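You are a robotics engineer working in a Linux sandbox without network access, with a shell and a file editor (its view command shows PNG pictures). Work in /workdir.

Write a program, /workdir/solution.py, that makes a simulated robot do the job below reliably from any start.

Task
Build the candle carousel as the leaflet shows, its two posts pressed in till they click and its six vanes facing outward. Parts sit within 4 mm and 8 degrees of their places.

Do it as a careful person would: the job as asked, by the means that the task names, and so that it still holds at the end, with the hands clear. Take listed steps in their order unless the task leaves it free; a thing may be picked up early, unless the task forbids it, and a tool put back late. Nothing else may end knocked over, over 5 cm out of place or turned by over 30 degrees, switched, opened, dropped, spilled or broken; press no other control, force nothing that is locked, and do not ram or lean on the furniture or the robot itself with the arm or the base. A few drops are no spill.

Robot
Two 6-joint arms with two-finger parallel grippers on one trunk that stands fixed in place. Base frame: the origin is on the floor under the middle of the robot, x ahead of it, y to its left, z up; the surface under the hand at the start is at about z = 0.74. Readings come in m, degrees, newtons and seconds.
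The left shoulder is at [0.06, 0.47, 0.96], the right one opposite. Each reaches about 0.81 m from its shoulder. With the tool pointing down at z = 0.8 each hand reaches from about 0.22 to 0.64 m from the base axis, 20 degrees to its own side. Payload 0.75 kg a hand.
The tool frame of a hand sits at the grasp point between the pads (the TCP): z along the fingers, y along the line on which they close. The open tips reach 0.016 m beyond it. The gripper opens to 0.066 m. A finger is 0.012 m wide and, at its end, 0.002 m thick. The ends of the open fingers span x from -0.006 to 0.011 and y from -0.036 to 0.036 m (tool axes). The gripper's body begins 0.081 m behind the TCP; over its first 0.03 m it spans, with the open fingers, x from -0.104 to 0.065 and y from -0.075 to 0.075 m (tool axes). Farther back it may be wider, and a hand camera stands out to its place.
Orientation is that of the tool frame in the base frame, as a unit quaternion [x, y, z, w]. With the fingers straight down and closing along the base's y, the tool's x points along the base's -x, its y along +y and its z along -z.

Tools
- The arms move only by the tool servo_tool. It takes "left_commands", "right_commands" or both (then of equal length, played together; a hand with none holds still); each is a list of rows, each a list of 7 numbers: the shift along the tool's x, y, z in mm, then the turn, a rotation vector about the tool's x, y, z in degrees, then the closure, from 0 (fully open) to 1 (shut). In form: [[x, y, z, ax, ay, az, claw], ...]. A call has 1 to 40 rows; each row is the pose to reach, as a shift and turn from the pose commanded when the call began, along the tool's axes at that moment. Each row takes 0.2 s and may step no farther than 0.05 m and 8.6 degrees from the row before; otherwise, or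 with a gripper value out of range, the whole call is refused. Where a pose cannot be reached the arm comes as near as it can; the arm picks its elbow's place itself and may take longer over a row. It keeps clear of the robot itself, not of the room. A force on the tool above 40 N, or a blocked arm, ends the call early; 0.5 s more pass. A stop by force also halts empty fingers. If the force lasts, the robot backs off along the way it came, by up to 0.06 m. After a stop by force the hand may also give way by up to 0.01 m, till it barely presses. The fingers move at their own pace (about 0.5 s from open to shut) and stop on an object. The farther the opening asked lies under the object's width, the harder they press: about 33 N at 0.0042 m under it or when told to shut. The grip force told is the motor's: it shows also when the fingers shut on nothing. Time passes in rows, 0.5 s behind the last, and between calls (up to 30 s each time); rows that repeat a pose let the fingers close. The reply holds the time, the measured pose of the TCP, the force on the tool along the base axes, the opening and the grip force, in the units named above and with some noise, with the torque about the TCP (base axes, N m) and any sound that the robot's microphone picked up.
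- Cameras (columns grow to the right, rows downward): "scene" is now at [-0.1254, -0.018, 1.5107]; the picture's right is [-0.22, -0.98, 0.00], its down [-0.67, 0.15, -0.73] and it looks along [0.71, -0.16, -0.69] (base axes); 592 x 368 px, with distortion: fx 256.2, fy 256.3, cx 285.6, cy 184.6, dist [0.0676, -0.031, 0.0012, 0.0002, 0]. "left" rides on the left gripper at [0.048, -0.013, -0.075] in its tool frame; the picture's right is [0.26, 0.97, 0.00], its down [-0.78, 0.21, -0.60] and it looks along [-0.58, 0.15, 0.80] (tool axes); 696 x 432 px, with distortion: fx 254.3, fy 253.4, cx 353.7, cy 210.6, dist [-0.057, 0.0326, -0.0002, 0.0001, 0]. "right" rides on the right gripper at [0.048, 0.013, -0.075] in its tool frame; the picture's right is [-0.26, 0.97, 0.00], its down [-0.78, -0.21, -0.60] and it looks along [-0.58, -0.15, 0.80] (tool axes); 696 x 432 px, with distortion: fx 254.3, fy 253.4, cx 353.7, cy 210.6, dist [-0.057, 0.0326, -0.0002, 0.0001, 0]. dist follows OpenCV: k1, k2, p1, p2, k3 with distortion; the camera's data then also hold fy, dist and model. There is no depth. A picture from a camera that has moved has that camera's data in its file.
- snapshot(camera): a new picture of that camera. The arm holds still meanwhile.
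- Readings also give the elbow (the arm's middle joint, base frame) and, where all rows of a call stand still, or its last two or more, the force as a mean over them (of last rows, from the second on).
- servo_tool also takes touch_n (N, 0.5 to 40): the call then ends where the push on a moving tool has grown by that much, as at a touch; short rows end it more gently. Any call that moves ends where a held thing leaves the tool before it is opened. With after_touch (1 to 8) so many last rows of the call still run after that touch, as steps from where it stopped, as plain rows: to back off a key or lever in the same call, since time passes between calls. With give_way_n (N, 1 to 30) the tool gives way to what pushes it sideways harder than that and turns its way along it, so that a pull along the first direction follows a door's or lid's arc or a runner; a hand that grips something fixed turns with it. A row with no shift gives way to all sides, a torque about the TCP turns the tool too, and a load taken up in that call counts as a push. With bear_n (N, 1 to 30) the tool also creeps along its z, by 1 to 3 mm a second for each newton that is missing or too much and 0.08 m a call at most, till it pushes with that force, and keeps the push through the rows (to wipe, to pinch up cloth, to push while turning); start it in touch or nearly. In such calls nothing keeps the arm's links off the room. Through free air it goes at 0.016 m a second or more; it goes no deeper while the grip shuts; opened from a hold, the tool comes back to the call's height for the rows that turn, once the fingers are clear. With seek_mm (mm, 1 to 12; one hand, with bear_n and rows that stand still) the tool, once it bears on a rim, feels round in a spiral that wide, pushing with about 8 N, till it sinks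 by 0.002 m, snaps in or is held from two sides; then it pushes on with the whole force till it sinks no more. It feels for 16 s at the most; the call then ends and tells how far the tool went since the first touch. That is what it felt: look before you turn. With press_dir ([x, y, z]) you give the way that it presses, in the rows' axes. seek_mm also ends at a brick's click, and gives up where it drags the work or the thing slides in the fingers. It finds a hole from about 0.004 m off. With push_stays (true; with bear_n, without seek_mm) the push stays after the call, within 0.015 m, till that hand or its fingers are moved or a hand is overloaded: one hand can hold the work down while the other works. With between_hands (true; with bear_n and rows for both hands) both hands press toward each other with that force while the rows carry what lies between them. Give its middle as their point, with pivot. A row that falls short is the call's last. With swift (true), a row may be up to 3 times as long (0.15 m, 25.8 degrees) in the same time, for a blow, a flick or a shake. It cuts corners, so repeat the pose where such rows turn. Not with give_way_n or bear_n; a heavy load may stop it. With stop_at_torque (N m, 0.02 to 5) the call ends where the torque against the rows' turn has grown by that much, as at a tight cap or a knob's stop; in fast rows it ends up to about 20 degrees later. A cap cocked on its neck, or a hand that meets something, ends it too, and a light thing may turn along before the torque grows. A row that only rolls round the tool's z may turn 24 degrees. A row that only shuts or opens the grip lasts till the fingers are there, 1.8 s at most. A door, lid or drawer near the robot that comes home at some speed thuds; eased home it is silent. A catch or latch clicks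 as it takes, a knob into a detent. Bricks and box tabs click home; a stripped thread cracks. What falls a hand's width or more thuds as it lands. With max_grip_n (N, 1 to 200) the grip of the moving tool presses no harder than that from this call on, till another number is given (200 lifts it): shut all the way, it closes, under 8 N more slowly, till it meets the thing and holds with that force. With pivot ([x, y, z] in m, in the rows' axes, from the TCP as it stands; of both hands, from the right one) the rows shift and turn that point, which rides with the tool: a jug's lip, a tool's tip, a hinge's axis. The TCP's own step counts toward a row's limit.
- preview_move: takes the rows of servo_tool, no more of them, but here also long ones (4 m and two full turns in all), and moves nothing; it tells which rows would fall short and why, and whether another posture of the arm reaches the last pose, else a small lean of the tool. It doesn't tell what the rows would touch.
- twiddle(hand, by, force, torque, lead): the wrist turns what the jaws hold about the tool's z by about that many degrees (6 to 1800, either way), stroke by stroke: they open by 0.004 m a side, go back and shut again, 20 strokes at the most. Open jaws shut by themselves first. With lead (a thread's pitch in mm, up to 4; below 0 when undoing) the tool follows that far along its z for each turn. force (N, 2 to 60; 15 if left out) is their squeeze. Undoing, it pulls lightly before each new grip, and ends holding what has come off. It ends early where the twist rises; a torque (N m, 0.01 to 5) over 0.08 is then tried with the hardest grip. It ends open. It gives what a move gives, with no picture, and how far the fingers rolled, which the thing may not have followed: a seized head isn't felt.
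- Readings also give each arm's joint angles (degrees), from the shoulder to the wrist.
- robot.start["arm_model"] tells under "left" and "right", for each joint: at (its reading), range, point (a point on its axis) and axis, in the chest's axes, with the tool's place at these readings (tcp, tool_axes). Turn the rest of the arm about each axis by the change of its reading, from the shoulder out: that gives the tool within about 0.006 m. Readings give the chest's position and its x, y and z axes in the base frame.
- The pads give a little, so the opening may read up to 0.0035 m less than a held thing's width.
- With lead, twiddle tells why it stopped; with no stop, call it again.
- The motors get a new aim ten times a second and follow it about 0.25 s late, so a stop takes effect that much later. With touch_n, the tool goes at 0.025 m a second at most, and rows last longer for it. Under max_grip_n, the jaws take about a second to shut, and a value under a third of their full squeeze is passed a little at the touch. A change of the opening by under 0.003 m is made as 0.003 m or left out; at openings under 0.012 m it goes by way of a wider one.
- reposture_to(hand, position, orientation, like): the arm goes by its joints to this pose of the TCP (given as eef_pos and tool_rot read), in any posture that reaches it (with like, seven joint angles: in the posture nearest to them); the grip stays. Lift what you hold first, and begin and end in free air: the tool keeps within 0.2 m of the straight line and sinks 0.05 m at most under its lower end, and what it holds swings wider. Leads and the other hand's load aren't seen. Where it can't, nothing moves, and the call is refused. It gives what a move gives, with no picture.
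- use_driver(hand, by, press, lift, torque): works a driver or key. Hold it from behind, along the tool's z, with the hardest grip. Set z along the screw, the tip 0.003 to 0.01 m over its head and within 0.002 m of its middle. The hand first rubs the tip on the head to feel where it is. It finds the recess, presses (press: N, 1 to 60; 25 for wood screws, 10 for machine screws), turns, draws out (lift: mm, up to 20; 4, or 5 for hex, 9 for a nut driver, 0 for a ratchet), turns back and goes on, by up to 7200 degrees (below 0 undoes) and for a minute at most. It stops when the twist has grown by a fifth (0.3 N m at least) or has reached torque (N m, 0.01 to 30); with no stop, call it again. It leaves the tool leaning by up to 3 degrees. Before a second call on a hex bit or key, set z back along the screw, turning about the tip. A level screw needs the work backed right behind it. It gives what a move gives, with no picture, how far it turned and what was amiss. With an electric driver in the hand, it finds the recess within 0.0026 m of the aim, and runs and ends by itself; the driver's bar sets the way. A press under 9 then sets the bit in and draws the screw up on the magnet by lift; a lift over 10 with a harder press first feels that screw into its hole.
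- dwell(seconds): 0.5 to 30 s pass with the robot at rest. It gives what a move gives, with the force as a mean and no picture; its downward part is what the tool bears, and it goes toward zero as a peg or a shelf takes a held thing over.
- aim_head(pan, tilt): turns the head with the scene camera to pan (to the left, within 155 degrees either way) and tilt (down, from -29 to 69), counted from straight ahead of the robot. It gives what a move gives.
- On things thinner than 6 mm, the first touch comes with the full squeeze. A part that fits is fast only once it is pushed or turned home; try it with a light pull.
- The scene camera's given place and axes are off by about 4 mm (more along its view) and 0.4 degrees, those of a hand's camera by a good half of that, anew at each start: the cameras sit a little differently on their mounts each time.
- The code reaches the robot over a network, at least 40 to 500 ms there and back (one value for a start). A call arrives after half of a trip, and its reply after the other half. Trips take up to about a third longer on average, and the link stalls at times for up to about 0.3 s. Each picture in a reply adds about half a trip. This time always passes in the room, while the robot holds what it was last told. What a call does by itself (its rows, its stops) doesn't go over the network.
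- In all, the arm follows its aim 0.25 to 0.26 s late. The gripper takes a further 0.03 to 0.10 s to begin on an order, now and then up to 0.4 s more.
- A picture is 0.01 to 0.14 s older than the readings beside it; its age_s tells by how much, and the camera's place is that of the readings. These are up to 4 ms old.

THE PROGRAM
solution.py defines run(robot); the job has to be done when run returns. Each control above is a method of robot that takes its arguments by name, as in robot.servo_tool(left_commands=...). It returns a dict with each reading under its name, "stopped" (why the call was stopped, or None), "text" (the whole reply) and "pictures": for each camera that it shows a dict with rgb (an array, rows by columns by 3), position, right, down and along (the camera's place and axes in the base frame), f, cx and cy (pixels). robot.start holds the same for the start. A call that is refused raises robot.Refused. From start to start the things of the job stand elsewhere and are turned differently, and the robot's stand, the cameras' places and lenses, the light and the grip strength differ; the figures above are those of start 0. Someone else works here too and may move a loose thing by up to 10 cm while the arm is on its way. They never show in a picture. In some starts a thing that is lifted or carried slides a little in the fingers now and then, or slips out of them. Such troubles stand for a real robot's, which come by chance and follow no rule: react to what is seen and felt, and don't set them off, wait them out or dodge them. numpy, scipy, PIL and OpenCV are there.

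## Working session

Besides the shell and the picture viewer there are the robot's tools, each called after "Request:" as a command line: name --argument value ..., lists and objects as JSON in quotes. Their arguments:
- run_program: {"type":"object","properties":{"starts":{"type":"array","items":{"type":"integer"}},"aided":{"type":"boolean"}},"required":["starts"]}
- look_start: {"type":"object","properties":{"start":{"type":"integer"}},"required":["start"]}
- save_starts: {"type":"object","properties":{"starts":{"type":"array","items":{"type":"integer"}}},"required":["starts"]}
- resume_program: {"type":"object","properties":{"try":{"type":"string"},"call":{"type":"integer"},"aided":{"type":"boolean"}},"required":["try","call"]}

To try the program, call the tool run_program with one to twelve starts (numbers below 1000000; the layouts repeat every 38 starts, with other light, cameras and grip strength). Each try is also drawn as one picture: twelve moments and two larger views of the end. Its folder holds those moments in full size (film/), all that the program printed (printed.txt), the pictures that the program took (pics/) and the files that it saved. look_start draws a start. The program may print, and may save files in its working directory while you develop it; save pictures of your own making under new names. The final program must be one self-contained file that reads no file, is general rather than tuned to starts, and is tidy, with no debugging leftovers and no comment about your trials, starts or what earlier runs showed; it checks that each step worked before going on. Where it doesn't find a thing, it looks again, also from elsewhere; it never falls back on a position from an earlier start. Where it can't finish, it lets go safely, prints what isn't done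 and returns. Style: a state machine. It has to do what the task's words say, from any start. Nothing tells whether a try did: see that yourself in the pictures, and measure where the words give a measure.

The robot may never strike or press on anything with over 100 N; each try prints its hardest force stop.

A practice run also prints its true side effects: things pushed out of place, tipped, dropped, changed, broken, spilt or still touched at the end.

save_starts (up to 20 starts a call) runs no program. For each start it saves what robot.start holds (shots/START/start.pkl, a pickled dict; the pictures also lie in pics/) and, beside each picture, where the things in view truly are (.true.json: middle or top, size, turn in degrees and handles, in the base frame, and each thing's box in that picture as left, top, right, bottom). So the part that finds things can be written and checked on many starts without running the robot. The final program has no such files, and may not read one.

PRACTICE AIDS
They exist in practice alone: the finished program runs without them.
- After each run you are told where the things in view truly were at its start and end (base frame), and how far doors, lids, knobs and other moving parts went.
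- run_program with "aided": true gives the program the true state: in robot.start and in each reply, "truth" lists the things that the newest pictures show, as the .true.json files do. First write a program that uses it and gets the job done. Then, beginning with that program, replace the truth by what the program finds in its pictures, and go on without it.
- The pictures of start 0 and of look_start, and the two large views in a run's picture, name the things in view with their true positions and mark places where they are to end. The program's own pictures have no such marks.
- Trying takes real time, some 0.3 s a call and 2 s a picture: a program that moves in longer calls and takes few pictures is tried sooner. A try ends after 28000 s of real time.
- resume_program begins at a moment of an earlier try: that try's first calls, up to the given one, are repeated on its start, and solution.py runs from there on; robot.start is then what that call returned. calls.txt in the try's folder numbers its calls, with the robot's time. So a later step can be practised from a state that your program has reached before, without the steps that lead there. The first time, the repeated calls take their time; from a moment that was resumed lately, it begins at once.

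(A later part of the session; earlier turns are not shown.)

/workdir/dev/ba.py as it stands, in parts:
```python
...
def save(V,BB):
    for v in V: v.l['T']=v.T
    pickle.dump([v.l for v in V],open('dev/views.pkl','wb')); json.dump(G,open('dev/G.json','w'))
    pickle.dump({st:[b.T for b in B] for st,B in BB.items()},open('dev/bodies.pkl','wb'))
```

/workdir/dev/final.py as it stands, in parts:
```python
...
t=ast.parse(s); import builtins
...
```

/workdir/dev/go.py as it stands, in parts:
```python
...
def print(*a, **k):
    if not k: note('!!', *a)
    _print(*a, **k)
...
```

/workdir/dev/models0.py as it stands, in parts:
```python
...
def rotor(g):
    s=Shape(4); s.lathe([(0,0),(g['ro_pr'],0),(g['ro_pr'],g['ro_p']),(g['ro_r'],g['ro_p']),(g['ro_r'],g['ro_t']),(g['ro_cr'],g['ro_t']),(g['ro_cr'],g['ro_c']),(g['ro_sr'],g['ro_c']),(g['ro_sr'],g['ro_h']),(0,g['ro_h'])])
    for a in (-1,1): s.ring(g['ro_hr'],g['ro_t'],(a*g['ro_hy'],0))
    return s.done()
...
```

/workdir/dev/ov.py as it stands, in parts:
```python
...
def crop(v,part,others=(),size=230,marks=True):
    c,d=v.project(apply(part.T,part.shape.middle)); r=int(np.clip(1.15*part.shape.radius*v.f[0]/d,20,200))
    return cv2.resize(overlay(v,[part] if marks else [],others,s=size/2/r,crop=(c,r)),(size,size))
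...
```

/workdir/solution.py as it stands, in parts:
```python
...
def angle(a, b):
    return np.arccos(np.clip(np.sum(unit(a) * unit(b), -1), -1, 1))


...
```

Request:
run_program --starts '[42,44,45,49,51,53,56,58,60,110]' --aided false

```text
start 42: the program ran to its end; ended at 2142 s after 1255 calls; force stops 0; side effects: none; picture: runs/033_start42/film.png
truly, at the start (base frame, m): red tealight middle [0.34, 0.046, 0.757], turned 22.0 degrees; red tealight middle [0.336, 0.184, 0.757], turned -126.0 degrees; red tealight middle [0.33, 0.252, 0.757], turned 12.0 degrees; red tealight middle [0.443, 0.31, 0.752], turned 6.0 degrees; carousel rotor middle [0.475, 0.232, 0.829], turned -90.0 degrees; little tree middle [0.58, 0.157, 0.784], turned -90.0 degrees; little tree middle [0.58, 0.107, 0.784], turned -90.0 degrees; bridge bar middle [0.59, -0.283, 0.765], turned -90.0 degrees; vane hub middle [0.495, 0.117, 0.768], turned -90.0 degrees; carousel vane middle [0.398, -0.273, 0.761], turned -160.0 degrees; carousel vane middle [0.334, -0.338, 0.76], turned -156.0 degrees; carousel vane middle [0.485, -0.401, 0.754], turned -141.0 degrees; carousel vane middle [0.486, -0.208, 0.767], turned 0.0 degrees; carousel vane middle [0.486, -0.273, 0.767], turned 0.0 degrees; carousel vane middle [0.321, -0.08, 0.761], turned 14.0 degrees; carousel post middle [0.58, 0.262, 0.817], turned -90.0 degrees
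truly, at the end (base frame, m): red tealight middle [0.424, -0.094, 0.77], turned 5.0 degrees; red tealight middle [0.54, -0.093, 0.77], turned -174.0 degrees; red tealight middle [0.54, -0.013, 0.77], turned 89.0 degrees; red tealight middle [0.424, -0.013, 0.77], turned -116.0 degrees; carousel rotor middle [0.482, -0.052, 0.833], turned -90.0 degrees; little tree middle [0.482, -0.024, 0.798], turned -165.0 degrees; little tree middle [0.482, -0.082, 0.798], turned 15.0 degrees; bridge bar middle [0.482, -0.053, 0.876], turned -90.0 degrees; vane hub middle [0.482, -0.051, 0.911], turned -30.0 degrees; carousel vane middle [0.426, -0.019, 0.909], turned 150.0 degrees; carousel vane middle [0.481, 0.013, 0.909], turned 90.0 degrees; carousel vane middle [0.537, -0.019, 0.909], turned 30.0 degrees; carousel vane middle [0.482, -0.115, 0.911], turned -90.0 degrees; carousel vane middle [0.537, -0.083, 0.911], turned -30.0 degrees; carousel vane middle [0.426, -0.083, 0.91], turned -150.0 degrees; carousel post middle [0.482, 0.019, 0.819], turned -119.0 degrees
fetch: a tealight is not where it was
build_in: something is in the left hand's way
click: a post did not click
build_in: a vane does not find its way in
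The carousel is built.

start 44: the program ran to its end; ended at 2517 s after 1284 calls; force stops 0; side effects: none; picture: runs/033_start44/film.png
truly, at the start (base frame, m): red tealight middle [0.343, -0.048, 0.757], turned 66.0 degrees; red tealight middle [0.344, 0.065, 0.757], turned -174.0 degrees; red tealight middle [0.337, 0.271, 0.757], turned 79.0 degrees; red tealight middle [0.316, 0.214, 0.757], turned 176.0 degrees; carousel rotor middle [0.475, 0.232, 0.829], turned -90.0 degrees; little tree middle [0.58, 0.157, 0.784], turned -90.0 degrees; little tree middle [0.58, 0.107, 0.784], turned -90.0 degrees; bridge bar middle [0.59, -0.283, 0.765], turned -90.0 degrees; vane hub middle [0.489, 0.128, 0.768], turned -1.0 degrees; carousel vane middle [0.371, -0.208, 0.767], turned 0.0 degrees; carousel vane middle [0.334, -0.278, 0.76], turned 166.0 degrees; carousel vane middle [0.371, -0.338, 0.767], turned 0.0 degrees; carousel vane middle [0.531, -0.22, 0.761], turned -119.0 degrees; carousel vane middle [0.377, -0.453, 0.754], turned -149.0 degrees; carousel vane middle [0.525, -0.346, 0.761], turned -70.0 degrees; carousel post middle [0.58, 0.262, 0.817], turned -90.0 degrees
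truly, at the end (base frame, m): red tealight middle [0.432, -0.105, 0.77], turned 56.0 degrees; red tealight middle [0.549, -0.105, 0.77], turned 166.0 degrees; red tealight middle [0.548, -0.023, 0.77], turned 169.0 degrees; red tealight middle [0.432, -0.025, 0.77], turned -138.0 degrees; carousel rotor middle [0.491, -0.064, 0.833], turned 89.0 degrees; little tree middle [0.491, -0.035, 0.798], turned -137.0 degrees; little tree middle [0.49, -0.093, 0.798], turned 25.0 degrees; bridge bar middle [0.49, -0.064, 0.876], turned -90.0 degrees; vane hub middle [0.491, -0.063, 0.911], turned 90.0 degrees; carousel vane middle [0.491, -0.127, 0.911], turned -90.0 degrees; carousel vane middle [0.547, -0.03, 0.909], turned 30.0 degrees; carousel vane middle [0.435, -0.095, 0.911], turned -150.0 degrees; carousel vane middle [0.547, -0.095, 0.91], turned -30.0 degrees; carousel vane middle [0.491, 0.002, 0.909], turned 90.0 degrees; carousel vane middle [0.435, -0.031, 0.91], turned 150.0 degrees; carousel post middle [0.489, 0.008, 0.819], turned -89.0 degrees
build_in: a hub does not find its way in
The carousel is built.

start 45: the program ran to its end; ended at 2390 s after 1290 calls; force stops 0; side effects: none; picture: runs/033_start45/film.png
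truly, at the start (base frame, m): red tealight middle [0.322, 0.199, 0.757], turned 82.0 degrees; red tealight middle [0.306, 0.284, 0.757], turned 18.0 degrees; red tealight middle [0.534, 0.306, 0.753], turned -83.0 degrees; red tealight middle [0.407, 0.198, 0.757], turned 9.0 degrees; carousel rotor middle [0.673, 0.284, 0.829], turned 139.0 degrees; little tree middle [0.58, 0.157, 0.784], turned -90.0 degrees; little tree middle [0.58, 0.107, 0.784], turned -90.0 degrees; bridge bar middle [0.59, -0.283, 0.765], turned -90.0 degrees; vane hub middle [0.502, 0.134, 0.768], turned -96.0 degrees; carousel vane middle [0.485, -0.229, 0.771], turned -171.0 degrees; carousel vane middle [0.385, -0.383, 0.761], turned -130.0 degrees; carousel vane middle [0.311, -0.043, 0.761], turned 89.0 degrees; carousel vane middle [0.667, -0.349, 0.761], turned -50.0 degrees; carousel vane middle [0.514, -0.438, 0.756], turned -110.0 degrees; carousel vane middle [0.543, -0.323, 0.761], turned -89.0 degrees; carousel post middle [0.58, 0.262, 0.817], turned -90.0 degrees
truly, at the end (base frame, m): red tealight middle [0.423, -0.098, 0.77], turned -28.0 degrees; red tealight middle [0.538, -0.096, 0.77], turned -9.0 degrees; red tealight middle [0.421, -0.017, 0.77], turned -142.0 degrees; red tealight middle [0.536, -0.015, 0.77], turned 119.0 degrees; carousel rotor middle [0.479, -0.057, 0.833], turned 92.0 degrees; little tree middle [0.478, -0.028, 0.798], turned -28.0 degrees; little tree middle [0.48, -0.086, 0.798], turned -12.0 degrees; bridge bar middle [0.479, -0.057, 0.876], turned -89.0 degrees; vane hub middle [0.478, -0.059, 0.911], turned -29.0 degrees; carousel vane middle [0.479, -0.123, 0.909], turned -89.0 degrees; carousel vane middle [0.422, -0.028, 0.91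], turned 151.0 degrees; carousel vane middle [0.423, -0.092, 0.909], turned -149.0 degrees; carousel vane middle [0.477, 0.006, 0.911], turned 91.0 degrees; carousel vane middle [0.534, -0.09, 0.91], turned -29.0 degrees; carousel vane middle [0.533, -0.026, 0.911], turned 31.0 degrees; carousel post middle [0.478, 0.015, 0.819], turned -120.0 degrees
build_in: a post does not find its way in
fetch: a vane cannot be made out in the fingers
deliver: a vane cannot be made out in the fingers
The carousel is built.

start 49: the program ran to its end; ended at 2084 s after 1173 calls; force stops 0; side effects: none; picture: runs/033_start49/film.png
truly, at the start (base frame, m): red tealight middle [0.315, -0.043, 0.757], turned -78.0 degrees; red tealight middle [0.327, 0.298, 0.757], turned 40.0 degrees; red tealight middle [0.32, 0.022, 0.757], turned -22.0 degrees; red tealight middle [0.379, 0.398, 0.755], turned -47.0 degrees; carousel rotor middle [0.672, 0.34, 0.829], turned -168.0 degrees; little tree middle [0.58, 0.257, 0.784], turned -90.0 degrees; little tree middle [0.58, 0.207, 0.784], turned -90.0 degrees; bridge bar middle [0.59, -0.183, 0.765], turned -90.0 degrees; vane hub middle [0.431, 0.243, 0.768], turned 141.0 degrees; carousel vane middle [0.37, -0.307, 0.754], turned 18.0 degrees; carousel vane middle [0.371, -0.173, 0.767], turned 0.0 degrees; carousel vane middle [0.371, -0.238, 0.767], turned 0.0 degrees; carousel vane middle [0.486, -0.108, 0.767], turned 0.0 degrees; carousel vane middle [0.372, -0.123, 0.772], turned 154.0 degrees; carousel vane middle [0.517, -0.227, 0.761], turned 2.0 degrees; carousel post middle [0.58, 0.362, 0.817], turned -90.0 degrees
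truly, at the end (base frame, m): red tealight middle [0.428, -0.002, 0.77], turned -81.0 degrees; red tealight middle [0.544, -0.001, 0.77], turned 131.0 degrees; red tealight middle [0.427, 0.079, 0.77], turned -12.0 degrees; red tealight middle [0.543, 0.08, 0.77], turned 170.0 degrees; carousel rotor middle [0.485, 0.039, 0.833], turned -89.0 degrees; little tree middle [0.486, 0.01, 0.798], turned 10.0 degrees; little tree middle [0.485, 0.068, 0.798], turned -125.0 degrees; bridge bar middle [0.485, 0.039, 0.876], turned -89.0 degrees; vane hub middle [0.485, 0.04, 0.911], turned 30.0 degrees; carousel vane middle [0.541, 0.008, 0.911], turned -30.0 degrees; carousel vane middle [0.429, 0.073, 0.909], turned 150.0 degrees; carousel vane middle [0.429, 0.008, 0.91], turned -150.0 degrees; carousel vane middle [0.485, -0.024, 0.911], turned -90.0 degrees; carousel vane middle [0.541, 0.073, 0.91], turned 30.0 degrees; carousel vane middle [0.485, 0.105, 0.909], turned 90.0 degrees; carousel post middle [0.486, -0.034, 0.819], turned 138.0 degrees
build_in: a tealight does not sit in its place
fetch: a tealight is not where it was
The carousel is built.

start 51: the program ran to its end; ended at 2115 s after 1277 calls; force stops 0; side effects: none; picture: runs/033_start51/film.png
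truly, at the start (base frame, m): red tealight middle [0.321, -0.038, 0.757], turned -94.0 degrees; red tealight middle [0.321, 0.304, 0.753], turned 110.0 degrees; red tealight middle [0.325, 0.036, 0.757], turned -23.0 degrees; red tealight middle [0.333, -0.1, 0.757], turned 145.0 degrees; carousel rotor middle [0.449, 0.284, 0.829], turned -162.0 degrees; little tree middle [0.58, 0.157, 0.784], turned -90.0 degrees; little tree middle [0.58, 0.107, 0.784], turned -90.0 degrees; bridge bar middle [0.59, -0.283, 0.765], turned -90.0 degrees; vane hub middle [0.441, 0.149, 0.768], turned 67.0 degrees; carousel vane middle [0.327, -0.244, 0.759], turned 166.0 degrees; carousel vane middle [0.285, -0.412, 0.747], turned -75.0 degrees; carousel vane middle [0.367, -0.382, 0.759], turned 144.0 degrees; carousel vane middle [0.486, -0.208, 0.767], turned 0.0 degrees; carousel vane middle [0.498, -0.34, 0.761], turned -155.0 degrees; carousel vane middle [0.48, -0.428, 0.749], turned -26.0 degrees; carousel post middle [0.58, 0.262, 0.817], turned -90.0 degrees
truly, at the end (base frame, m): red tealight middle [0.543, -0.102, 0.77], turned -136.0 degrees; red tealight middle [0.548, -0.021, 0.77], turned -38.0 degrees; red tealight middle [0.431, -0.014, 0.77], turned -32.0 degrees; red tealight middle [0.427, -0.096, 0.77], turned 126.0 degrees; carousel rotor middle [0.486, -0.059, 0.833], turned -90.0 degrees; little tree middle [0.487, -0.03, 0.798], turned 174.0 degrees; little tree middle [0.487, -0.087, 0.798], turned 44.0 degrees; bridge bar middle [0.487, -0.059, 0.876], turned -93.0 degrees; vane hub middle [0.486, -0.06, 0.911], turned -33.0 degrees; carousel vane middle [0.54, -0.095, 0.91], turned -33.0 degrees; carousel vane middle [0.429, -0.089, 0.909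], turned -153.0 degrees; carousel vane middle [0.432, -0.025, 0.91], turned 147.0 degrees; carousel vane middle [0.543, -0.031, 0.911], turned 27.0 degrees; carousel vane middle [0.489, 0.004, 0.91], turned 87.0 degrees; carousel vane middle [0.483, -0.124, 0.909], turned -93.0 degrees; carousel post middle [0.491, 0.013, 0.819], turned -63.0 degrees
build_in: a tealight sticks on its way in
build_in: a post does not find its way in
build_in: a post does not find its way in
The carousel is built.

start 53: the program ran to its end; ended at 2722 s after 1468 calls; force stops 0; side effects: none; picture: runs/033_start53/film.png
truly, at the start (base frame, m): red tealight middle [0.382, 0.302, 0.754], turned -82.0 degrees; red tealight middle [0.403, 0.107, 0.757], turned 15.0 degrees; red tealight middle [0.313, 0.305, 0.753], turned -175.0 degrees; red tealight middle [0.53, 0.273, 0.757], turned 142.0 degrees; carousel rotor middle [0.662, 0.288, 0.829], turned -75.0 degrees; little tree middle [0.58, 0.157, 0.784], turned -90.0 degrees; little tree middle [0.58, 0.107, 0.784], turned -90.0 degrees; bridge bar middle [0.59, -0.283, 0.765], turned -90.0 degrees; vane hub middle [0.495, 0.117, 0.768], turned -90.0 degrees; carousel vane middle [0.35, -0.011, 0.761], turned -80.0 degrees; carousel vane middle [0.376, -0.25, 0.77], turned -177.0 degrees; carousel vane middle [0.427, -0.392, 0.755], turned -93.0 degrees; carousel vane middle [0.551, -0.216, 0.761], turned -86.0 degrees; carousel vane middle [0.31, -0.15, 0.761], turned 126.0 degrees; carousel vane middle [0.5, -0.312, 0.77], turned 155.0 degrees; carousel post middle [0.58, 0.262, 0.817], turned -90.0 degrees
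truly, at the end (base frame, m): red tealight middle [0.45, -0.017, 0.77], turned 139.0 degrees; red tealight middle [0.56, -0.106, 0.77], turned -28.0 degrees; red tealight middle [0.566, -0.025, 0.77], turned 38.0 degrees; red tealight middle [0.444, -0.097, 0.77], turned 50.0 degrees; carousel rotor middle [0.504, -0.061, 0.833], turned -94.0 degrees; little tree middle [0.503, -0.09, 0.798], turned -85.0 degrees; little tree middle [0.507, -0.032, 0.798], turned -140.0 degrees; bridge bar middle [0.504, -0.06, 0.876], turned -94.0 degrees; vane hub middle [0.503, -0.061, 0.911], turned -94.0 degrees; carousel vane middle [0.445, -0.089, 0.909], turned -154.0 degrees; carousel vane middle [0.561, -0.033, 0.911], turned 26.0 degrees; carousel vane middle [0.498, -0.125, 0.91], turned -94.0 degrees; carousel vane middle [0.556, -0.098, 0.91], turned -34.0 degrees; carousel vane middle [0.45, -0.025, 0.909], turned 146.0 degrees; carousel vane middle [0.508, 0.003, 0.91], turned 86.0 degrees; carousel post middle [0.51, 0.011, 0.819], turned -95.0 degrees
fetch: a tealight is not where it was
build_in: a tealight sticks on its way in
click: a post did not click
build_in: a vane sticks on its way in
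The carousel is built.

start 56: the program ran to its end; ended at 3288 s after 1771 calls; force stops 0; side effects: none; picture: runs/033_start56/film.png
truly, at the start (base frame, m): red tealight middle [0.386, 0.158, 0.757], turned -170.0 degrees; red tealight middle [0.328, 0.209, 0.757], turned -79.0 degrees; red tealight middle [0.311, -0.007, 0.757], turned -141.0 degrees; red tealight middle [0.396, 0.258, 0.757], turned -84.0 degrees; carousel rotor middle [0.51, 0.283, 0.829], turned 176.0 degrees; little tree middle [0.58, 0.157, 0.784], turned -90.0 degrees; little tree middle [0.58, 0.107, 0.784], turned -90.0 degrees; bridge bar middle [0.59, -0.283, 0.765], turned -90.0 degrees; vane hub middle [0.495, 0.117, 0.768], turned -90.0 degrees; carousel vane middle [0.462, -0.212, 0.76], turned 6.0 degrees; carousel vane middle [0.38, -0.309, 0.77], turned 146.0 degrees; carousel vane middle [0.343, -0.429, 0.749], turned -27.0 degrees; carousel vane middle [0.514, -0.338, 0.761], turned -123.0 degrees; carousel vane middle [0.322, -0.139, 0.761], turned 168.0 degrees; carousel vane middle [0.467, -0.441, 0.75], turned -160.0 degrees; carousel post middle [0.58, 0.262, 0.817], turned -90.0 degrees
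truly, at the end (base frame, m): red tealight middle [0.428, -0.026, 0.77], turned 123.0 degrees; red tealight middle [0.546, -0.105, 0.77], turned -125.0 degrees; red tealight middle [0.429, -0.107, 0.77], turned -165.0 degrees; red tealight middle [0.544, -0.025, 0.77], turned 146.0 degrees; carousel rotor middle [0.487, -0.065, 0.833], turned 91.0 degrees; little tree middle [0.486, -0.037, 0.798], turned 178.0 degrees; little tree middle [0.488, -0.094, 0.798], turned -101.0 degrees; bridge bar middle [0.487, -0.065, 0.876], turned -89.0 degrees; vane hub middle [0.488, -0.065, 0.911], turned -29.0 degrees; carousel vane middle [0.543, -0.031, 0.909], turned 31.0 degrees; carousel vane middle [0.432, -0.033, 0.91], turned 151.0 degrees; carousel vane middle [0.544, -0.096, 0.91], turned -29.0 degrees; carousel vane middle [0.487, 0.0, 0.909], turned 91.0 degrees; carousel vane middle [0.433, -0.098, 0.911], turned -149.0 degrees; carousel vane middle [0.489, -0.129, 0.911], turned -89.0 degrees; carousel post middle [0.488, -0.138, 0.819], turned -137.0 degrees
build_in: a tealight sticks on its way in
click: a post did not click
click: a post did not click
build_in: a tree did not stay where it was put
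The carousel is built.

start 58: the program ran to its end; ended at 2718 s after 1464 calls; force stops 0; side effects: none; picture: runs/033_start58/film.png
truly, at the start (base frame, m): red tealight middle [0.411, 0.175, 0.757], turned 100.0 degrees; red tealight middle [0.311, 0.167, 0.757], turned 85.0 degrees; red tealight middle [0.385, 0.288, 0.757], turned -11.0 degrees; red tealight middle [0.341, -0.148, 0.757], turned -105.0 degrees; carousel rotor middle [0.487, 0.276, 0.829], turned 9.0 degrees; little tree middle [0.58, 0.157, 0.784], turned -90.0 degrees; little tree middle [0.58, 0.107, 0.784], turned -90.0 degrees; bridge bar middle [0.59, -0.283, 0.765], turned -90.0 degrees; vane hub middle [0.665, 0.212, 0.768], turned 94.0 degrees; carousel vane middle [0.316, -0.22, 0.773], turned -11.0 degrees; carousel vane middle [0.384, -0.342, 0.763], turned 150.0 degrees; carousel vane middle [0.501, -0.419, 0.755], turned -97.0 degrees; carousel vane middle [0.335, -0.075, 0.761], turned -140.0 degrees; carousel vane middle [0.4, -0.205, 0.761], turned 94.0 degrees; carousel vane middle [0.499, -0.348, 0.77], turned 172.0 degrees; carousel post middle [0.58, 0.262, 0.817], turned -90.0 degrees
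truly, at the end (base frame, m): red tealight middle [0.422, -0.017, 0.77], turned 68.0 degrees; red tealight middle [0.539, -0.017, 0.77], turned 45.0 degrees; red tealight middle [0.54, -0.098, 0.77], turned -33.0 degrees; red tealight middle [0.424, -0.099, 0.77], turned -113.0 degrees; carousel rotor middle [0.481, -0.058, 0.833], turned -95.0 degrees; little tree middle [0.478, -0.087, 0.798], turned -26.0 degrees; little tree middle [0.484, -0.029, 0.798], turned -131.0 degrees; bridge bar middle [0.481, -0.058, 0.876], turned -89.0 degrees; vane hub middle [0.479, -0.059, 0.911], turned 90.0 degrees; carousel vane middle [0.535, -0.091, 0.911], turned -30.0 degrees; carousel vane middle [0.48, -0.123, 0.909], turned -89.0 degrees; carousel vane middle [0.534, -0.026, 0.911], turned 30.0 degrees; carousel vane middle [0.479, 0.006, 0.911], turned 90.0 degrees; carousel vane middle [0.423, -0.027, 0.909], turned 150.0 degrees; carousel vane middle [0.424, -0.091, 0.908], turned -149.0 degrees; carousel post middle [0.482, -0.13, 0.819], turned 150.0 degrees
build_in: a post does not find its way in
The carousel is built.

start 60: the program ran to its end; ended at 2237 s after 1273 calls; force stops 0; side effects: none; picture: runs/033_start60/film.png
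truly, at the start (base frame, m): red tealight middle [0.389, 0.117, 0.757], turned -99.0 degrees; red tealight middle [0.397, 0.23, 0.757], turned -77.0 degrees; red tealight middle [0.313, 0.13, 0.757], turned -11.0 degrees; red tealight middle [0.383, 0.311, 0.748], turned 163.0 degrees; carousel rotor middle [0.501, 0.277, 0.829], turned 15.0 degrees; little tree middle [0.58, 0.157, 0.784], turned -90.0 degrees; little tree middle [0.58, 0.107, 0.784], turned -90.0 degrees; bridge bar middle [0.59, -0.283, 0.765], turned -90.0 degrees; vane hub middle [0.505, 0.103, 0.768], turned -9.0 degrees; carousel vane middle [0.329, 0.007, 0.761], turned 16.0 degrees; carousel vane middle [0.399, -0.205, 0.761], turned -45.0 degrees; carousel vane middle [0.31, -0.419, 0.752], turned 155.0 degrees; carousel vane middle [0.486, -0.208, 0.767], turned 0.0 degrees; carousel vane middle [0.402, -0.407, 0.754], turned -101.0 degrees; carousel vane middle [0.527, -0.309, 0.761], turned -51.0 degrees; carousel post middle [0.58, 0.262, 0.817], turned -90.0 degrees
truly, at the end (base frame, m): red tealight middle [0.415, -0.102, 0.77], turned 165.0 degrees; red tealight middle [0.536, -0.028, 0.77], turned 132.0 degrees; red tealight middle [0.419, -0.021, 0.77], turned 14.0 degrees; red tealight middle [0.531, -0.109, 0.77], turned -173.0 degrees; carousel rotor middle [0.476, -0.065, 0.833], turned -92.0 degrees; little tree middle [0.475, -0.094, 0.798], turned 140.0 degrees; little tree middle [0.476, -0.036, 0.798], turned 168.0 degrees; bridge bar middle [0.476, -0.066, 0.876], turned -94.0 degrees; vane hub middle [0.477, -0.065, 0.911], turned 26.0 degrees; carousel vane middle [0.419, -0.093, 0.911], turned -154.0 degrees; carousel vane middle [0.535, -0.037, 0.909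], turned 26.0 degrees; carousel vane middle [0.481, -0.001, 0.91], turned 86.0 degrees; carousel vane middle [0.53, -0.101, 0.909], turned -34.0 degrees; carousel vane middle [0.472, -0.129, 0.91], turned -94.0 degrees; carousel vane middle [0.423, -0.029, 0.91], turned 146.0 degrees; carousel post middle [0.48, 0.007, 0.819], turned -90.0 degrees
fetch: a tealight is not where it was
click: a post did not click
click: a post did not click
click: a post did not click
The carousel is built.

start 110: the program ran to its end; ended at 2650 s after 1426 calls; force stops 0; side effects: none; picture: runs/033_start110/film.png
truly, at the start (base frame, m): red tealight middle [0.444, 0.092, 0.757], turned -68.0 degrees; red tealight middle [0.306, 0.227, 0.757], turned 174.0 degrees; red tealight middle [0.375, 0.073, 0.757], turned -88.0 degrees; red tealight middle [0.302, -0.201, 0.757], turned -176.0 degrees; carousel rotor middle [0.479, 0.237, 0.829], turned -23.0 degrees; little tree middle [0.58, 0.107, 0.784], turned -90.0 degrees; little tree middle [0.58, 0.057, 0.784], turned -90.0 degrees; bridge bar middle [0.59, -0.333, 0.765], turned -90.0 degrees; vane hub middle [0.676, 0.193, 0.768], turned -50.0 degrees; carousel vane middle [0.353, -0.31, 0.764], turned 135.0 degrees; carousel vane middle [0.511, -0.458, 0.755], turned 41.0 degrees; carousel vane middle [0.357, -0.449, 0.756], turned -125.0 degrees; carousel vane middle [0.524, -0.253, 0.761], turned -41.0 degrees; carousel vane middle [0.482, -0.388, 0.772], turned 172.0 degrees; carousel vane middle [0.421, -0.455, 0.755], turned 80.0 degrees; carousel post middle [0.58, 0.212, 0.817], turned -90.0 degrees
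truly, at the end (base frame, m): red tealight middle [0.431, -0.066, 0.77], turned -121.0 degrees; red tealight middle [0.54, -0.155, 0.77], turned 148.0 degrees; red tealight middle [0.546, -0.073, 0.77], turned -105.0 degrees; red tealight middle [0.425, -0.148, 0.77], turned 168.0 degrees; carousel rotor middle [0.485, -0.11, 0.833], turned -93.0 degrees; little tree middle [0.484, -0.139, 0.798], turned 85.0 degrees; little tree middle [0.487, -0.082, 0.798], turned -123.0 degrees; bridge bar middle [0.485, -0.11, 0.876], turned -94.0 degrees; vane hub middle [0.483, -0.111, 0.911], turned 26.0 degrees; carousel vane middle [0.537, -0.147, 0.911], turned -34.0 degrees; carousel vane middle [0.541, -0.083, 0.911], turned 26.0 degrees; carousel vane middle [0.478, -0.175, 0.91], turned -94.0 degrees; carousel vane middle [0.43, -0.074, 0.909], turned 146.0 degrees; carousel vane middle [0.426, -0.138, 0.909], turned -154.0 degrees; carousel vane middle [0.488, -0.046, 0.91], turned 86.0 degrees; carousel post middle [0.48, -0.182, 0.819], turned 71.0 degrees
The carousel is built.
```

```bash
cd /workdir; cmp solution.py dev/final_033.py && echo same as tested; cmp solution.py runs/033_start42/solution.py && echo same as run; ls runs/033_start42 runs/033_start42/film; cat runs/033_start42/printed.txt | cut -c1-200 | head; ls -ld --time-style=full-iso runs/033_* | awk '{print $7,$9}' | cut -c1-60; python -c "
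from PIL import Image; import glob
print(Image.open('runs/033_start42/film.png').size); print([(f[-14:],Image.open(f).size) for f in sorted(glob.glob('runs/033_start42/film/*.png'))][-4:])"; tail -5 runs/033_start42/calls.txt | cut -c1-200
```

```text
same as tested
same as run
runs/033_start42:
calls.txt
film
film.png
pics
printed.txt
solution.py

runs/033_start42/film:
00_0s.png
01_47s.png
02_129s.png
03_206s.png
04_333s.png
05_519s.png
06_712s.png
07_957s.png
08_1181s.png
09_1453s.png
10_1795s.png
11_2142s.png
fetch: a tealight is not where it was
build_in: something is in the left hand's way
click: a post did not click
build_in: a vane does not find its way in
The carousel is built.
13:04:47.160577449 runs/033_start110
12:49:09.580619555 runs/033_start42
12:58:02.024595643 runs/033_start44
12:53:33.824607688 runs/033_start45
12:46:59.132625413 runs/033_start49
12:49:32.932618506 runs/033_start51
13:04:22.796578543 runs/033_start53
13:22:26.404529880 runs/033_start56
13:05:40.430481456 runs/033_start58
12:51:08.208614227 runs/033_start60
(1280, 1000)
[('m/08_1181s.png', (640, 400)), ('m/09_1453s.png', (640, 400)), ('m/10_1795s.png', (640, 400)), ('m/11_2142s.png', (640, 400))]
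1251 2106.6 s servo_tool
1252 2106.7 s snapshot
1253 2137.7 s servo_tool
1254 2138.8 s servo_tool
1255 2142.4 s servo_tool
```

View /workdir/runs/033_start60/film.png

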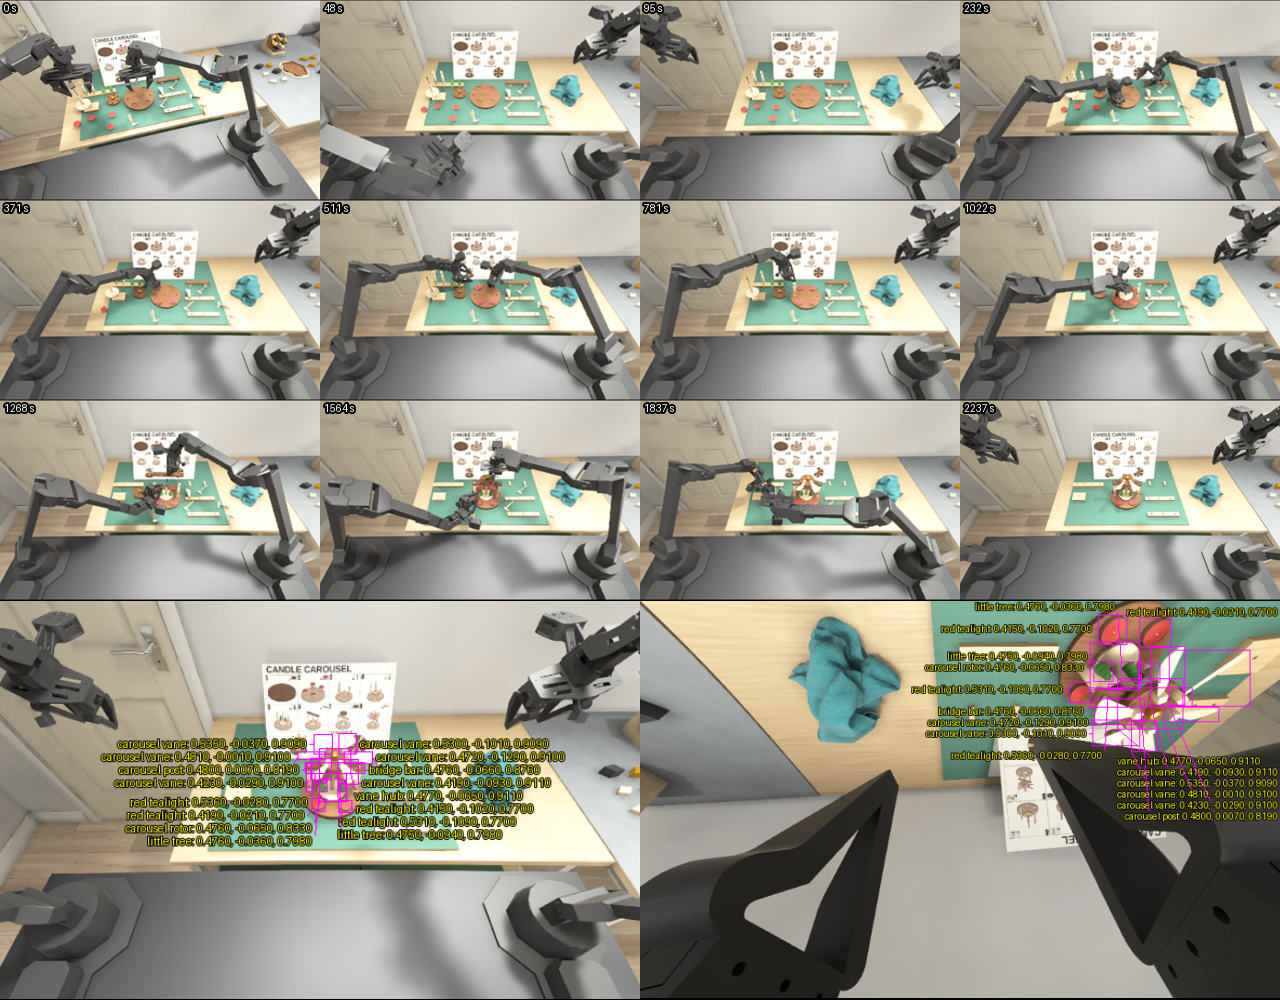

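```bash
cd /workdir
grep -n "^RECESSES\|^POST_HOLES\|^TREE_HOLES\|^VANE_RING\|RECESSES =" solution.py | cut -c1-200
cat > dev/m033.py <<'EOF'
import numpy as np
# mm; tealights, rotor(x,y,z,turn), trees, bridge, hub, vanes, post
D={
42:([(424,-94),(540,-93),(540,-13),(424,-13)],(482,-52,833,-90),[(482,-24),(482,-82)],(482,-53,876,-90),(482,-51,911,-30),[(426,-19,909,150),(481,13,909,90),(537,-19,909,30),(482,-115,911,-90),(537,-83,911,-30),(426,-83,910,-150)],(482,19)),
44:([(432,-105),(549,-105),(548,-23),(432,-25)],(491,-64,833,89),[(491,-35),(490,-93)],(490,-64,876,-90),(491,-63,911,90),[(491,-127,911,-90),(547,-30,909,30),(435,-95,911,-150),(547,-95,910,-30),(491,2,909,90),(435,-31,910,150)],(489,8)),
45:([(423,-98),(538,-96),(421,-17),(536,-15)],(479,-57,833,92),[(478,-28),(480,-86)],(479,-57,876,-89),(478,-59,911,-29),[(479,-123,909,-89),(422,-28,910,151),(423,-92,909,-149),(477,6,911,91),(534,-90,910,-29),(533,-26,911,31)],(478,15)),
49:([(428,-2),(544,-1),(427,79),(543,80)],(485,39,833,-89),[(486,10),(485,68)],(485,39,876,-89),(485,40,911,30),[(541,8,911,-30),(429,73,909,150),(429,8,910,-150),(485,-24,911,-90),(541,73,910,30),(485,105,909,90)],(486,-34)),
51:([(543,-102),(548,-21),(431,-14),(427,-96)],(486,-59,833,-90),[(487,-30),(487,-87)],(487,-59,876,-93),(486,-60,911,-33),[(540,-95,910,-33),(429,-89,909,-153),(432,-25,910,147),(543,-31,911,27),(489,4,910,87),(483,-124,909,-93)],(491,13)),
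53:([(450,-17),(560,-106),(566,-25),(444,-97)],(504,-61,833,-94),[(503,-90),(507,-32)],(504,-60,876,-94),(503,-61,911,-94),[(445,-89,909,-154),(561,-33,911,26),(498,-125,910,-94),(556,-98,910,-34),(450,-25,909,146),(508,3,910,86)],(510,11)),
56:([(428,-26),(546,-105),(429,-107),(544,-25)],(487,-65,833,91),[(486,-37),(488,-94)],(487,-65,876,-89),(488,-65,911,-29),[(543,-31,909,31),(432,-33,910,151),(544,-96,910,-29),(487,0,909,91),(433,-98,911,-149),(489,-129,911,-89)],(488,-138)),
58:([(422,-17),(539,-17),(540,-98),(424,-99)],(481,-58,833,-95),[(478,-87),(484,-29)],(481,-58,876,-89),(479,-59,911,90),[(535,-91,911,-30),(480,-123,909,-89),(534,-26,911,30),(479,6,911,90),(423,-27,909,150),(424,-91,908,-149)],(482,-130)),
60:([(415,-102),(536,-28),(419,-21),(531,-109)],(476,-65,833,-92),[(475,-94),(476,-36)],(476,-66,876,-94),(477,-65,911,26),[(419,-93,911,-154),(535,-37,909,26),(481,-1,910,86),(530,-101,909,-34),(472,-129,910,-94),(423,-29,910,146)],(480,7)),
110:([(431,-66),(540,-155),(546,-73),(425,-148)],(485,-110,833,-93),[(484,-139),(487,-82)],(485,-110,876,-94),(483,-111,911,26),[(537,-147,911,-34),(541,-83,911,26),(478,-175,910,-94),(430,-74,909,146),(426,-138,909,-154),(488,-46,910,86)],(480,-182))}
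w=lambda a,p:(a+p/2)%p-p/2
for n,(tl,ro,tr,br,hub,va,po) in D.items():
    z=lambda p:complex(p[0],p[1]); t=np.array([z(p) for p in tl]); c=t.mean()
    nom=np.sign((t-c).real)*58+1j*np.sign((t-c).imag)*40.6; r=np.sum((t-c)*nom.conj()); r/=abs(r); yaw=np.degrees(np.angle(r))
    L=lambda p:(z(p)-c)/r
    near=lambda p,ns:min(abs(L(p)-k) for k in ns)
    ring=64.3*np.exp(1j*np.radians(np.arange(30,390,60)))
    dv=max(np.hypot(near(v,ring),v[2]-910) for v in va); out=max(abs(w(v[3]-yaw-np.degrees(np.angle(ring[np.argmin(abs(L(v)-ring))])),360)) for v in va)
    by=-108 if n==110 else 42 if n==49 else -58
    print(f'{n:4d} base moved {abs(c-complex(480,by)):4.1f}mm {yaw:4.1f}deg | mm: tea {abs((t-c)/r-nom).max():.1f} post {near(po,[72j,-72j]):.1f} rotor {abs(L(ro)):.1f} tree {max(near(p,[29j,-29j]) for p in tr):.1f} bridge {abs(L(br)):.1f} hub {abs(L(hub)):.1f} vane {dv:.1f} | deg: rotor {w(ro[3]-yaw-90,180):4.1f} bridge {w(br[3]-yaw-90,180):4.1f} hub {w(hub[3]-yaw-90,60):4.1f} vane {out:.1f} seats {len({np.argmin(abs(L(v)-ring)) for v in va})}')
EOF
python dev/m033.py
python - <<'EOF'
from PIL import Image, ImageDraw
import glob,os
S=[42,44,45,49,51,53,56,58,60,110]
print(sorted(os.listdir('runs/033_start42/pics'))[-14:])
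m=Image.new('RGB',(1500,720))
for i,n in enumerate(S):
    im=Image.open(sorted(glob.glob(f'runs/033_start{n}/film/*.png'))[-1]).convert('RGB')
    cx={49:290,110:347}.get(n,328)
    im=im.crop((cx-50,90,cx+50,210)).resize((300,360),Image.LANCZOS); ImageDraw.Draw(im).text((4,4),str(n),fill='red')
    m.paste(im,(i%5*300,i//5*360))
m.save('pics/end033.png')
EOF
```

```text
261:RECESSES = [(x, y) for x in (58.15, -58.15) for y in (40.7, -40.7)]
262:POST_HOLES = [(0, 72), (0, -72)]
263:TREE_HOLES = [(29, 0), (-29, 0)]
265:VANE_RING = 33
  42 base moved  5.2mm  0.2deg | mm: tea 0.7 post 0.3 rotor 1.2 tree 0.3 bridge 0.2 hub 2.2 vane 2.7 | deg: rotor -0.2 bridge -0.2 hub -0.2 vane 0.2 seats 6
  44 base moved 12.1mm  0.4deg | mm: tea 0.8 post 0.9 rotor 0.9 tree 1.1 bridge 0.6 hub 1.7 vane 2.7 | deg: rotor -1.4 bridge -0.4 hub -0.4 vane 0.4 seats 6
  45 base moved  1.6mm  1.1deg | mm: tea 0.7 post 0.5 rotor 0.7 tree 1.0 bridge 0.7 hub 2.9 vane 3.3 | deg: rotor  0.9 bridge -0.1 hub -0.1 vane 0.1 seats 6
  49 base moved  6.3mm  0.6deg | mm: tea 0.2 post 1.0 rotor 0.5 tree 0.2 bridge 0.5 hub 1.1 vane 2.6 | deg: rotor  0.4 bridge  0.4 hub -0.6 vane 0.6 seats 6
  51 base moved  7.3mm -3.2deg | mm: tea 0.8 post 0.7 rotor 1.5 tree 2.0 bridge 0.8 hub 2.2 vane 2.7 | deg: rotor  3.2 bridge  0.2 hub  0.2 vane 0.2 seats 6
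  53 base moved 25.2mm -4.2deg | mm: tea 0.5 post 0.5 rotor 1.0 tree 0.4 bridge 1.6 hub 2.0 vane 2.3 | deg: rotor  0.2 bridge  0.2 hub  0.2 vane 0.2 seats 6
  56 base moved 10.3mm  0.8deg | mm: tea 0.8 post 0.3 rotor 0.8 tree 1.1 bridge 0.8 hub 1.5 vane 2.3 | deg: rotor  0.2 bridge  0.2 hub  0.2 vane 0.2 seats 6
  58 base moved  1.3mm  0.5deg | mm: tea 1.1 post 0.3 rotor 0.4 tree 3.5 bridge 0.4 hub 2.6 vane 3.0 | deg: rotor -5.5 bridge  0.5 hub -0.5 vane 0.5 seats 6
  60 base moved  8.5mm -3.4deg | mm: tea 0.7 post 0.6 rotor 0.7 tree 1.4 bridge 1.2 hub 1.7 vane 2.6 | deg: rotor  1.4 bridge -0.6 hub -0.6 vane 0.6 seats 6
 110 base moved  6.0mm -3.7deg | mm: tea 0.8 post 0.9 rotor 0.7 tree 0.6 bridge 0.7 hub 2.5 vane 3.3 | deg: rotor  0.7 bridge -0.3 hub -0.3 vane 0.3 seats 6
['973_right.json', '973_right.png', '976_left.json', '976_left.png', '981_left.json', '981_left.png', '986_left.json', '986_left.png', '987_right.json', '987_right.png', '996_right.json', '996_right.png', '997_left.json', '997_left.png']
```

View /workdir/pics/end033.png

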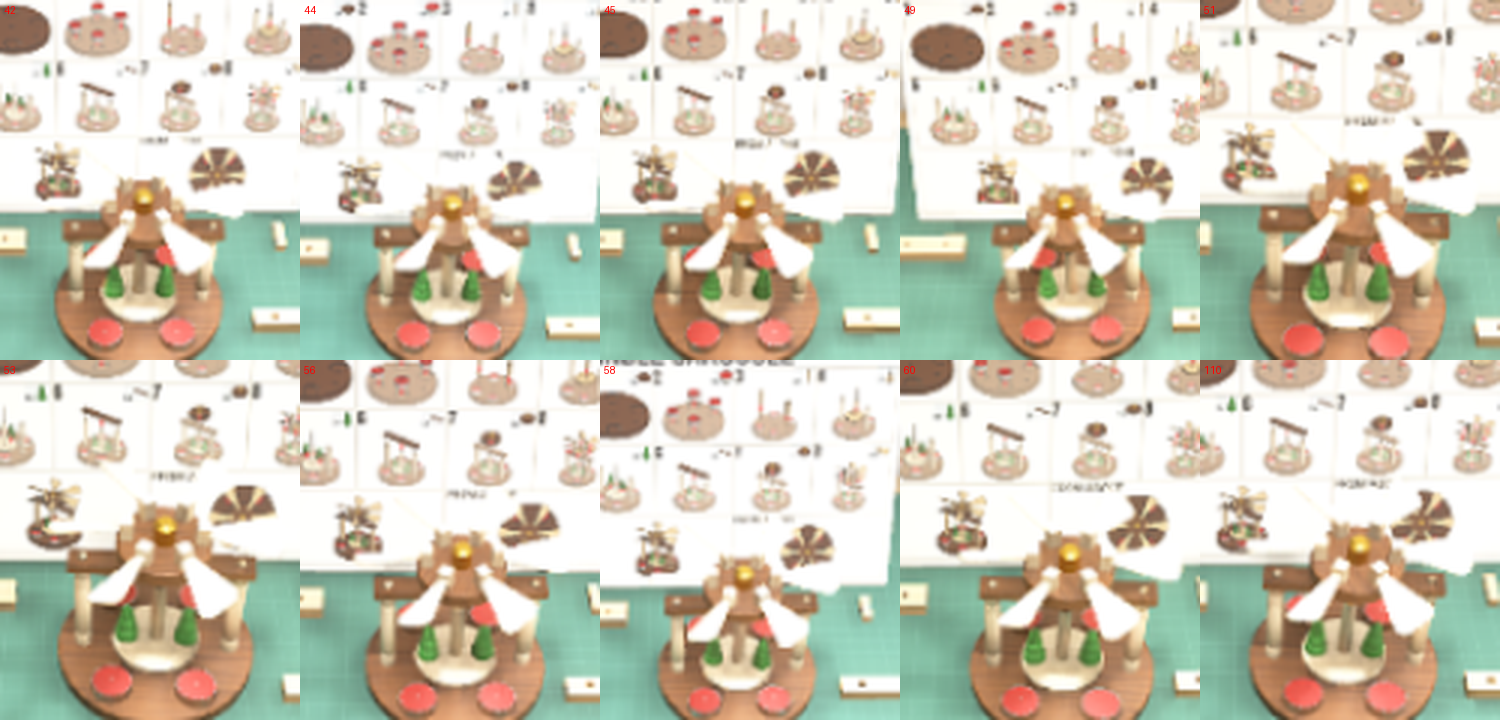

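```bash
cd /workdir; grep -n -i "trial\|batch\|earlier\|debug\|TODO\|\bruns\?\b\|truth\|layout\|pickle\|\.json\|imwrite" solution.py | cut -c1-170; grep -n "print(" solution.py | cut -c1-170; grep -n -B12 "hand's way" solution.py | cut -c1-170 | head -40; ls runs/033_start56/film | tr '\n' ' '; ls runs/033_start56/pics/*.png | wc -l
python - <<'EOF'
from PIL import Image, ImageDraw
import glob,os,re
run='runs/033_start56'
calls={int(l.split()[0]):(float(l.split()[1]),l.split()[3]) for l in open(run+'/calls.txt') if l.split() and l.split()[0].isdigit()}
fs=sorted(glob.glob(run+'/pics/*.png'),key=lambda f:int(os.path.basename(f).split('_')[0]))
fs=[f for f in fs if 'scene' not in f and calls.get(int(os.path.basename(f).split('_')[0]),(0,''))[1]=='snapshot']
sel=[f for f in fs if 1050<calls[int(os.path.basename(f).split('_')[0])][0]<2150]
print(len(fs),len(sel)); sel=sel[::max(1,len(sel)//48)][:56]
m=Image.new('RGB',(8*232,7*160))
for i,f in enumerate(sel):
    im=Image.open(f).convert('RGB').rotate(180).crop((116,60,580,380)).resize((232,160)); n=os.path.basename(f)[:-4]
    ImageDraw.Draw(im).text((2,2),n+' %ds'%calls[int(n.split('_')[0])][0],fill='magenta'); m.paste(im,(i%8*232,i//8*160))
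m.save('pics/t56.png')
EOF
```

```text
2585:    def run(self):
2602:def run(robot):
2603:    Builder(robot).run()
2582:        print("Not done: " + ", ".join(self.undone()) if self.undone() else "The carousel is built.")
2593:                print(f"{self.state}: {trouble}")
1024-
1025-        With `learning` the way is free, so where it ends beside the pose, the aims are taken to be off by that.
1026-        """
1027-        top, bottom = self.postures(shifted(T, lift))[-1], self.postures(T)[-1]
1028-        slack = np.where(bottom > top, 1, -1)
1029-        run_up = top - slack * np.maximum(0.2 * DEG - np.abs(bottom - top) / 2, 0)
1030-        way = np.linspace(top, bottom, 5)[[0, 0, 1, 2, 3, 4]]
1031-        self.send([run_up + lead(top, -slack)] * 2 + list(way + lead(way, slack)))
1032-        blocked = norm((self.tool() - T)[:3, 3]) > 11 * MM
1033-        self.aim = self.aim + 0.65 * (learning and not blocked) * (self.q - bottom)
1034-        self.relax()
1035-        if blocked:
1036:            raise Trouble(f"something is in the {self.side} hand's way")
00_0s.png 01_57s.png 02_182s.png 03_291s.png 04_447s.png 05_848s.png 06_1043s.png 07_1449s.png 08_1785s.png 09_2200s.png 10_2997s.png 11_3288s.png 507
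120 52
```

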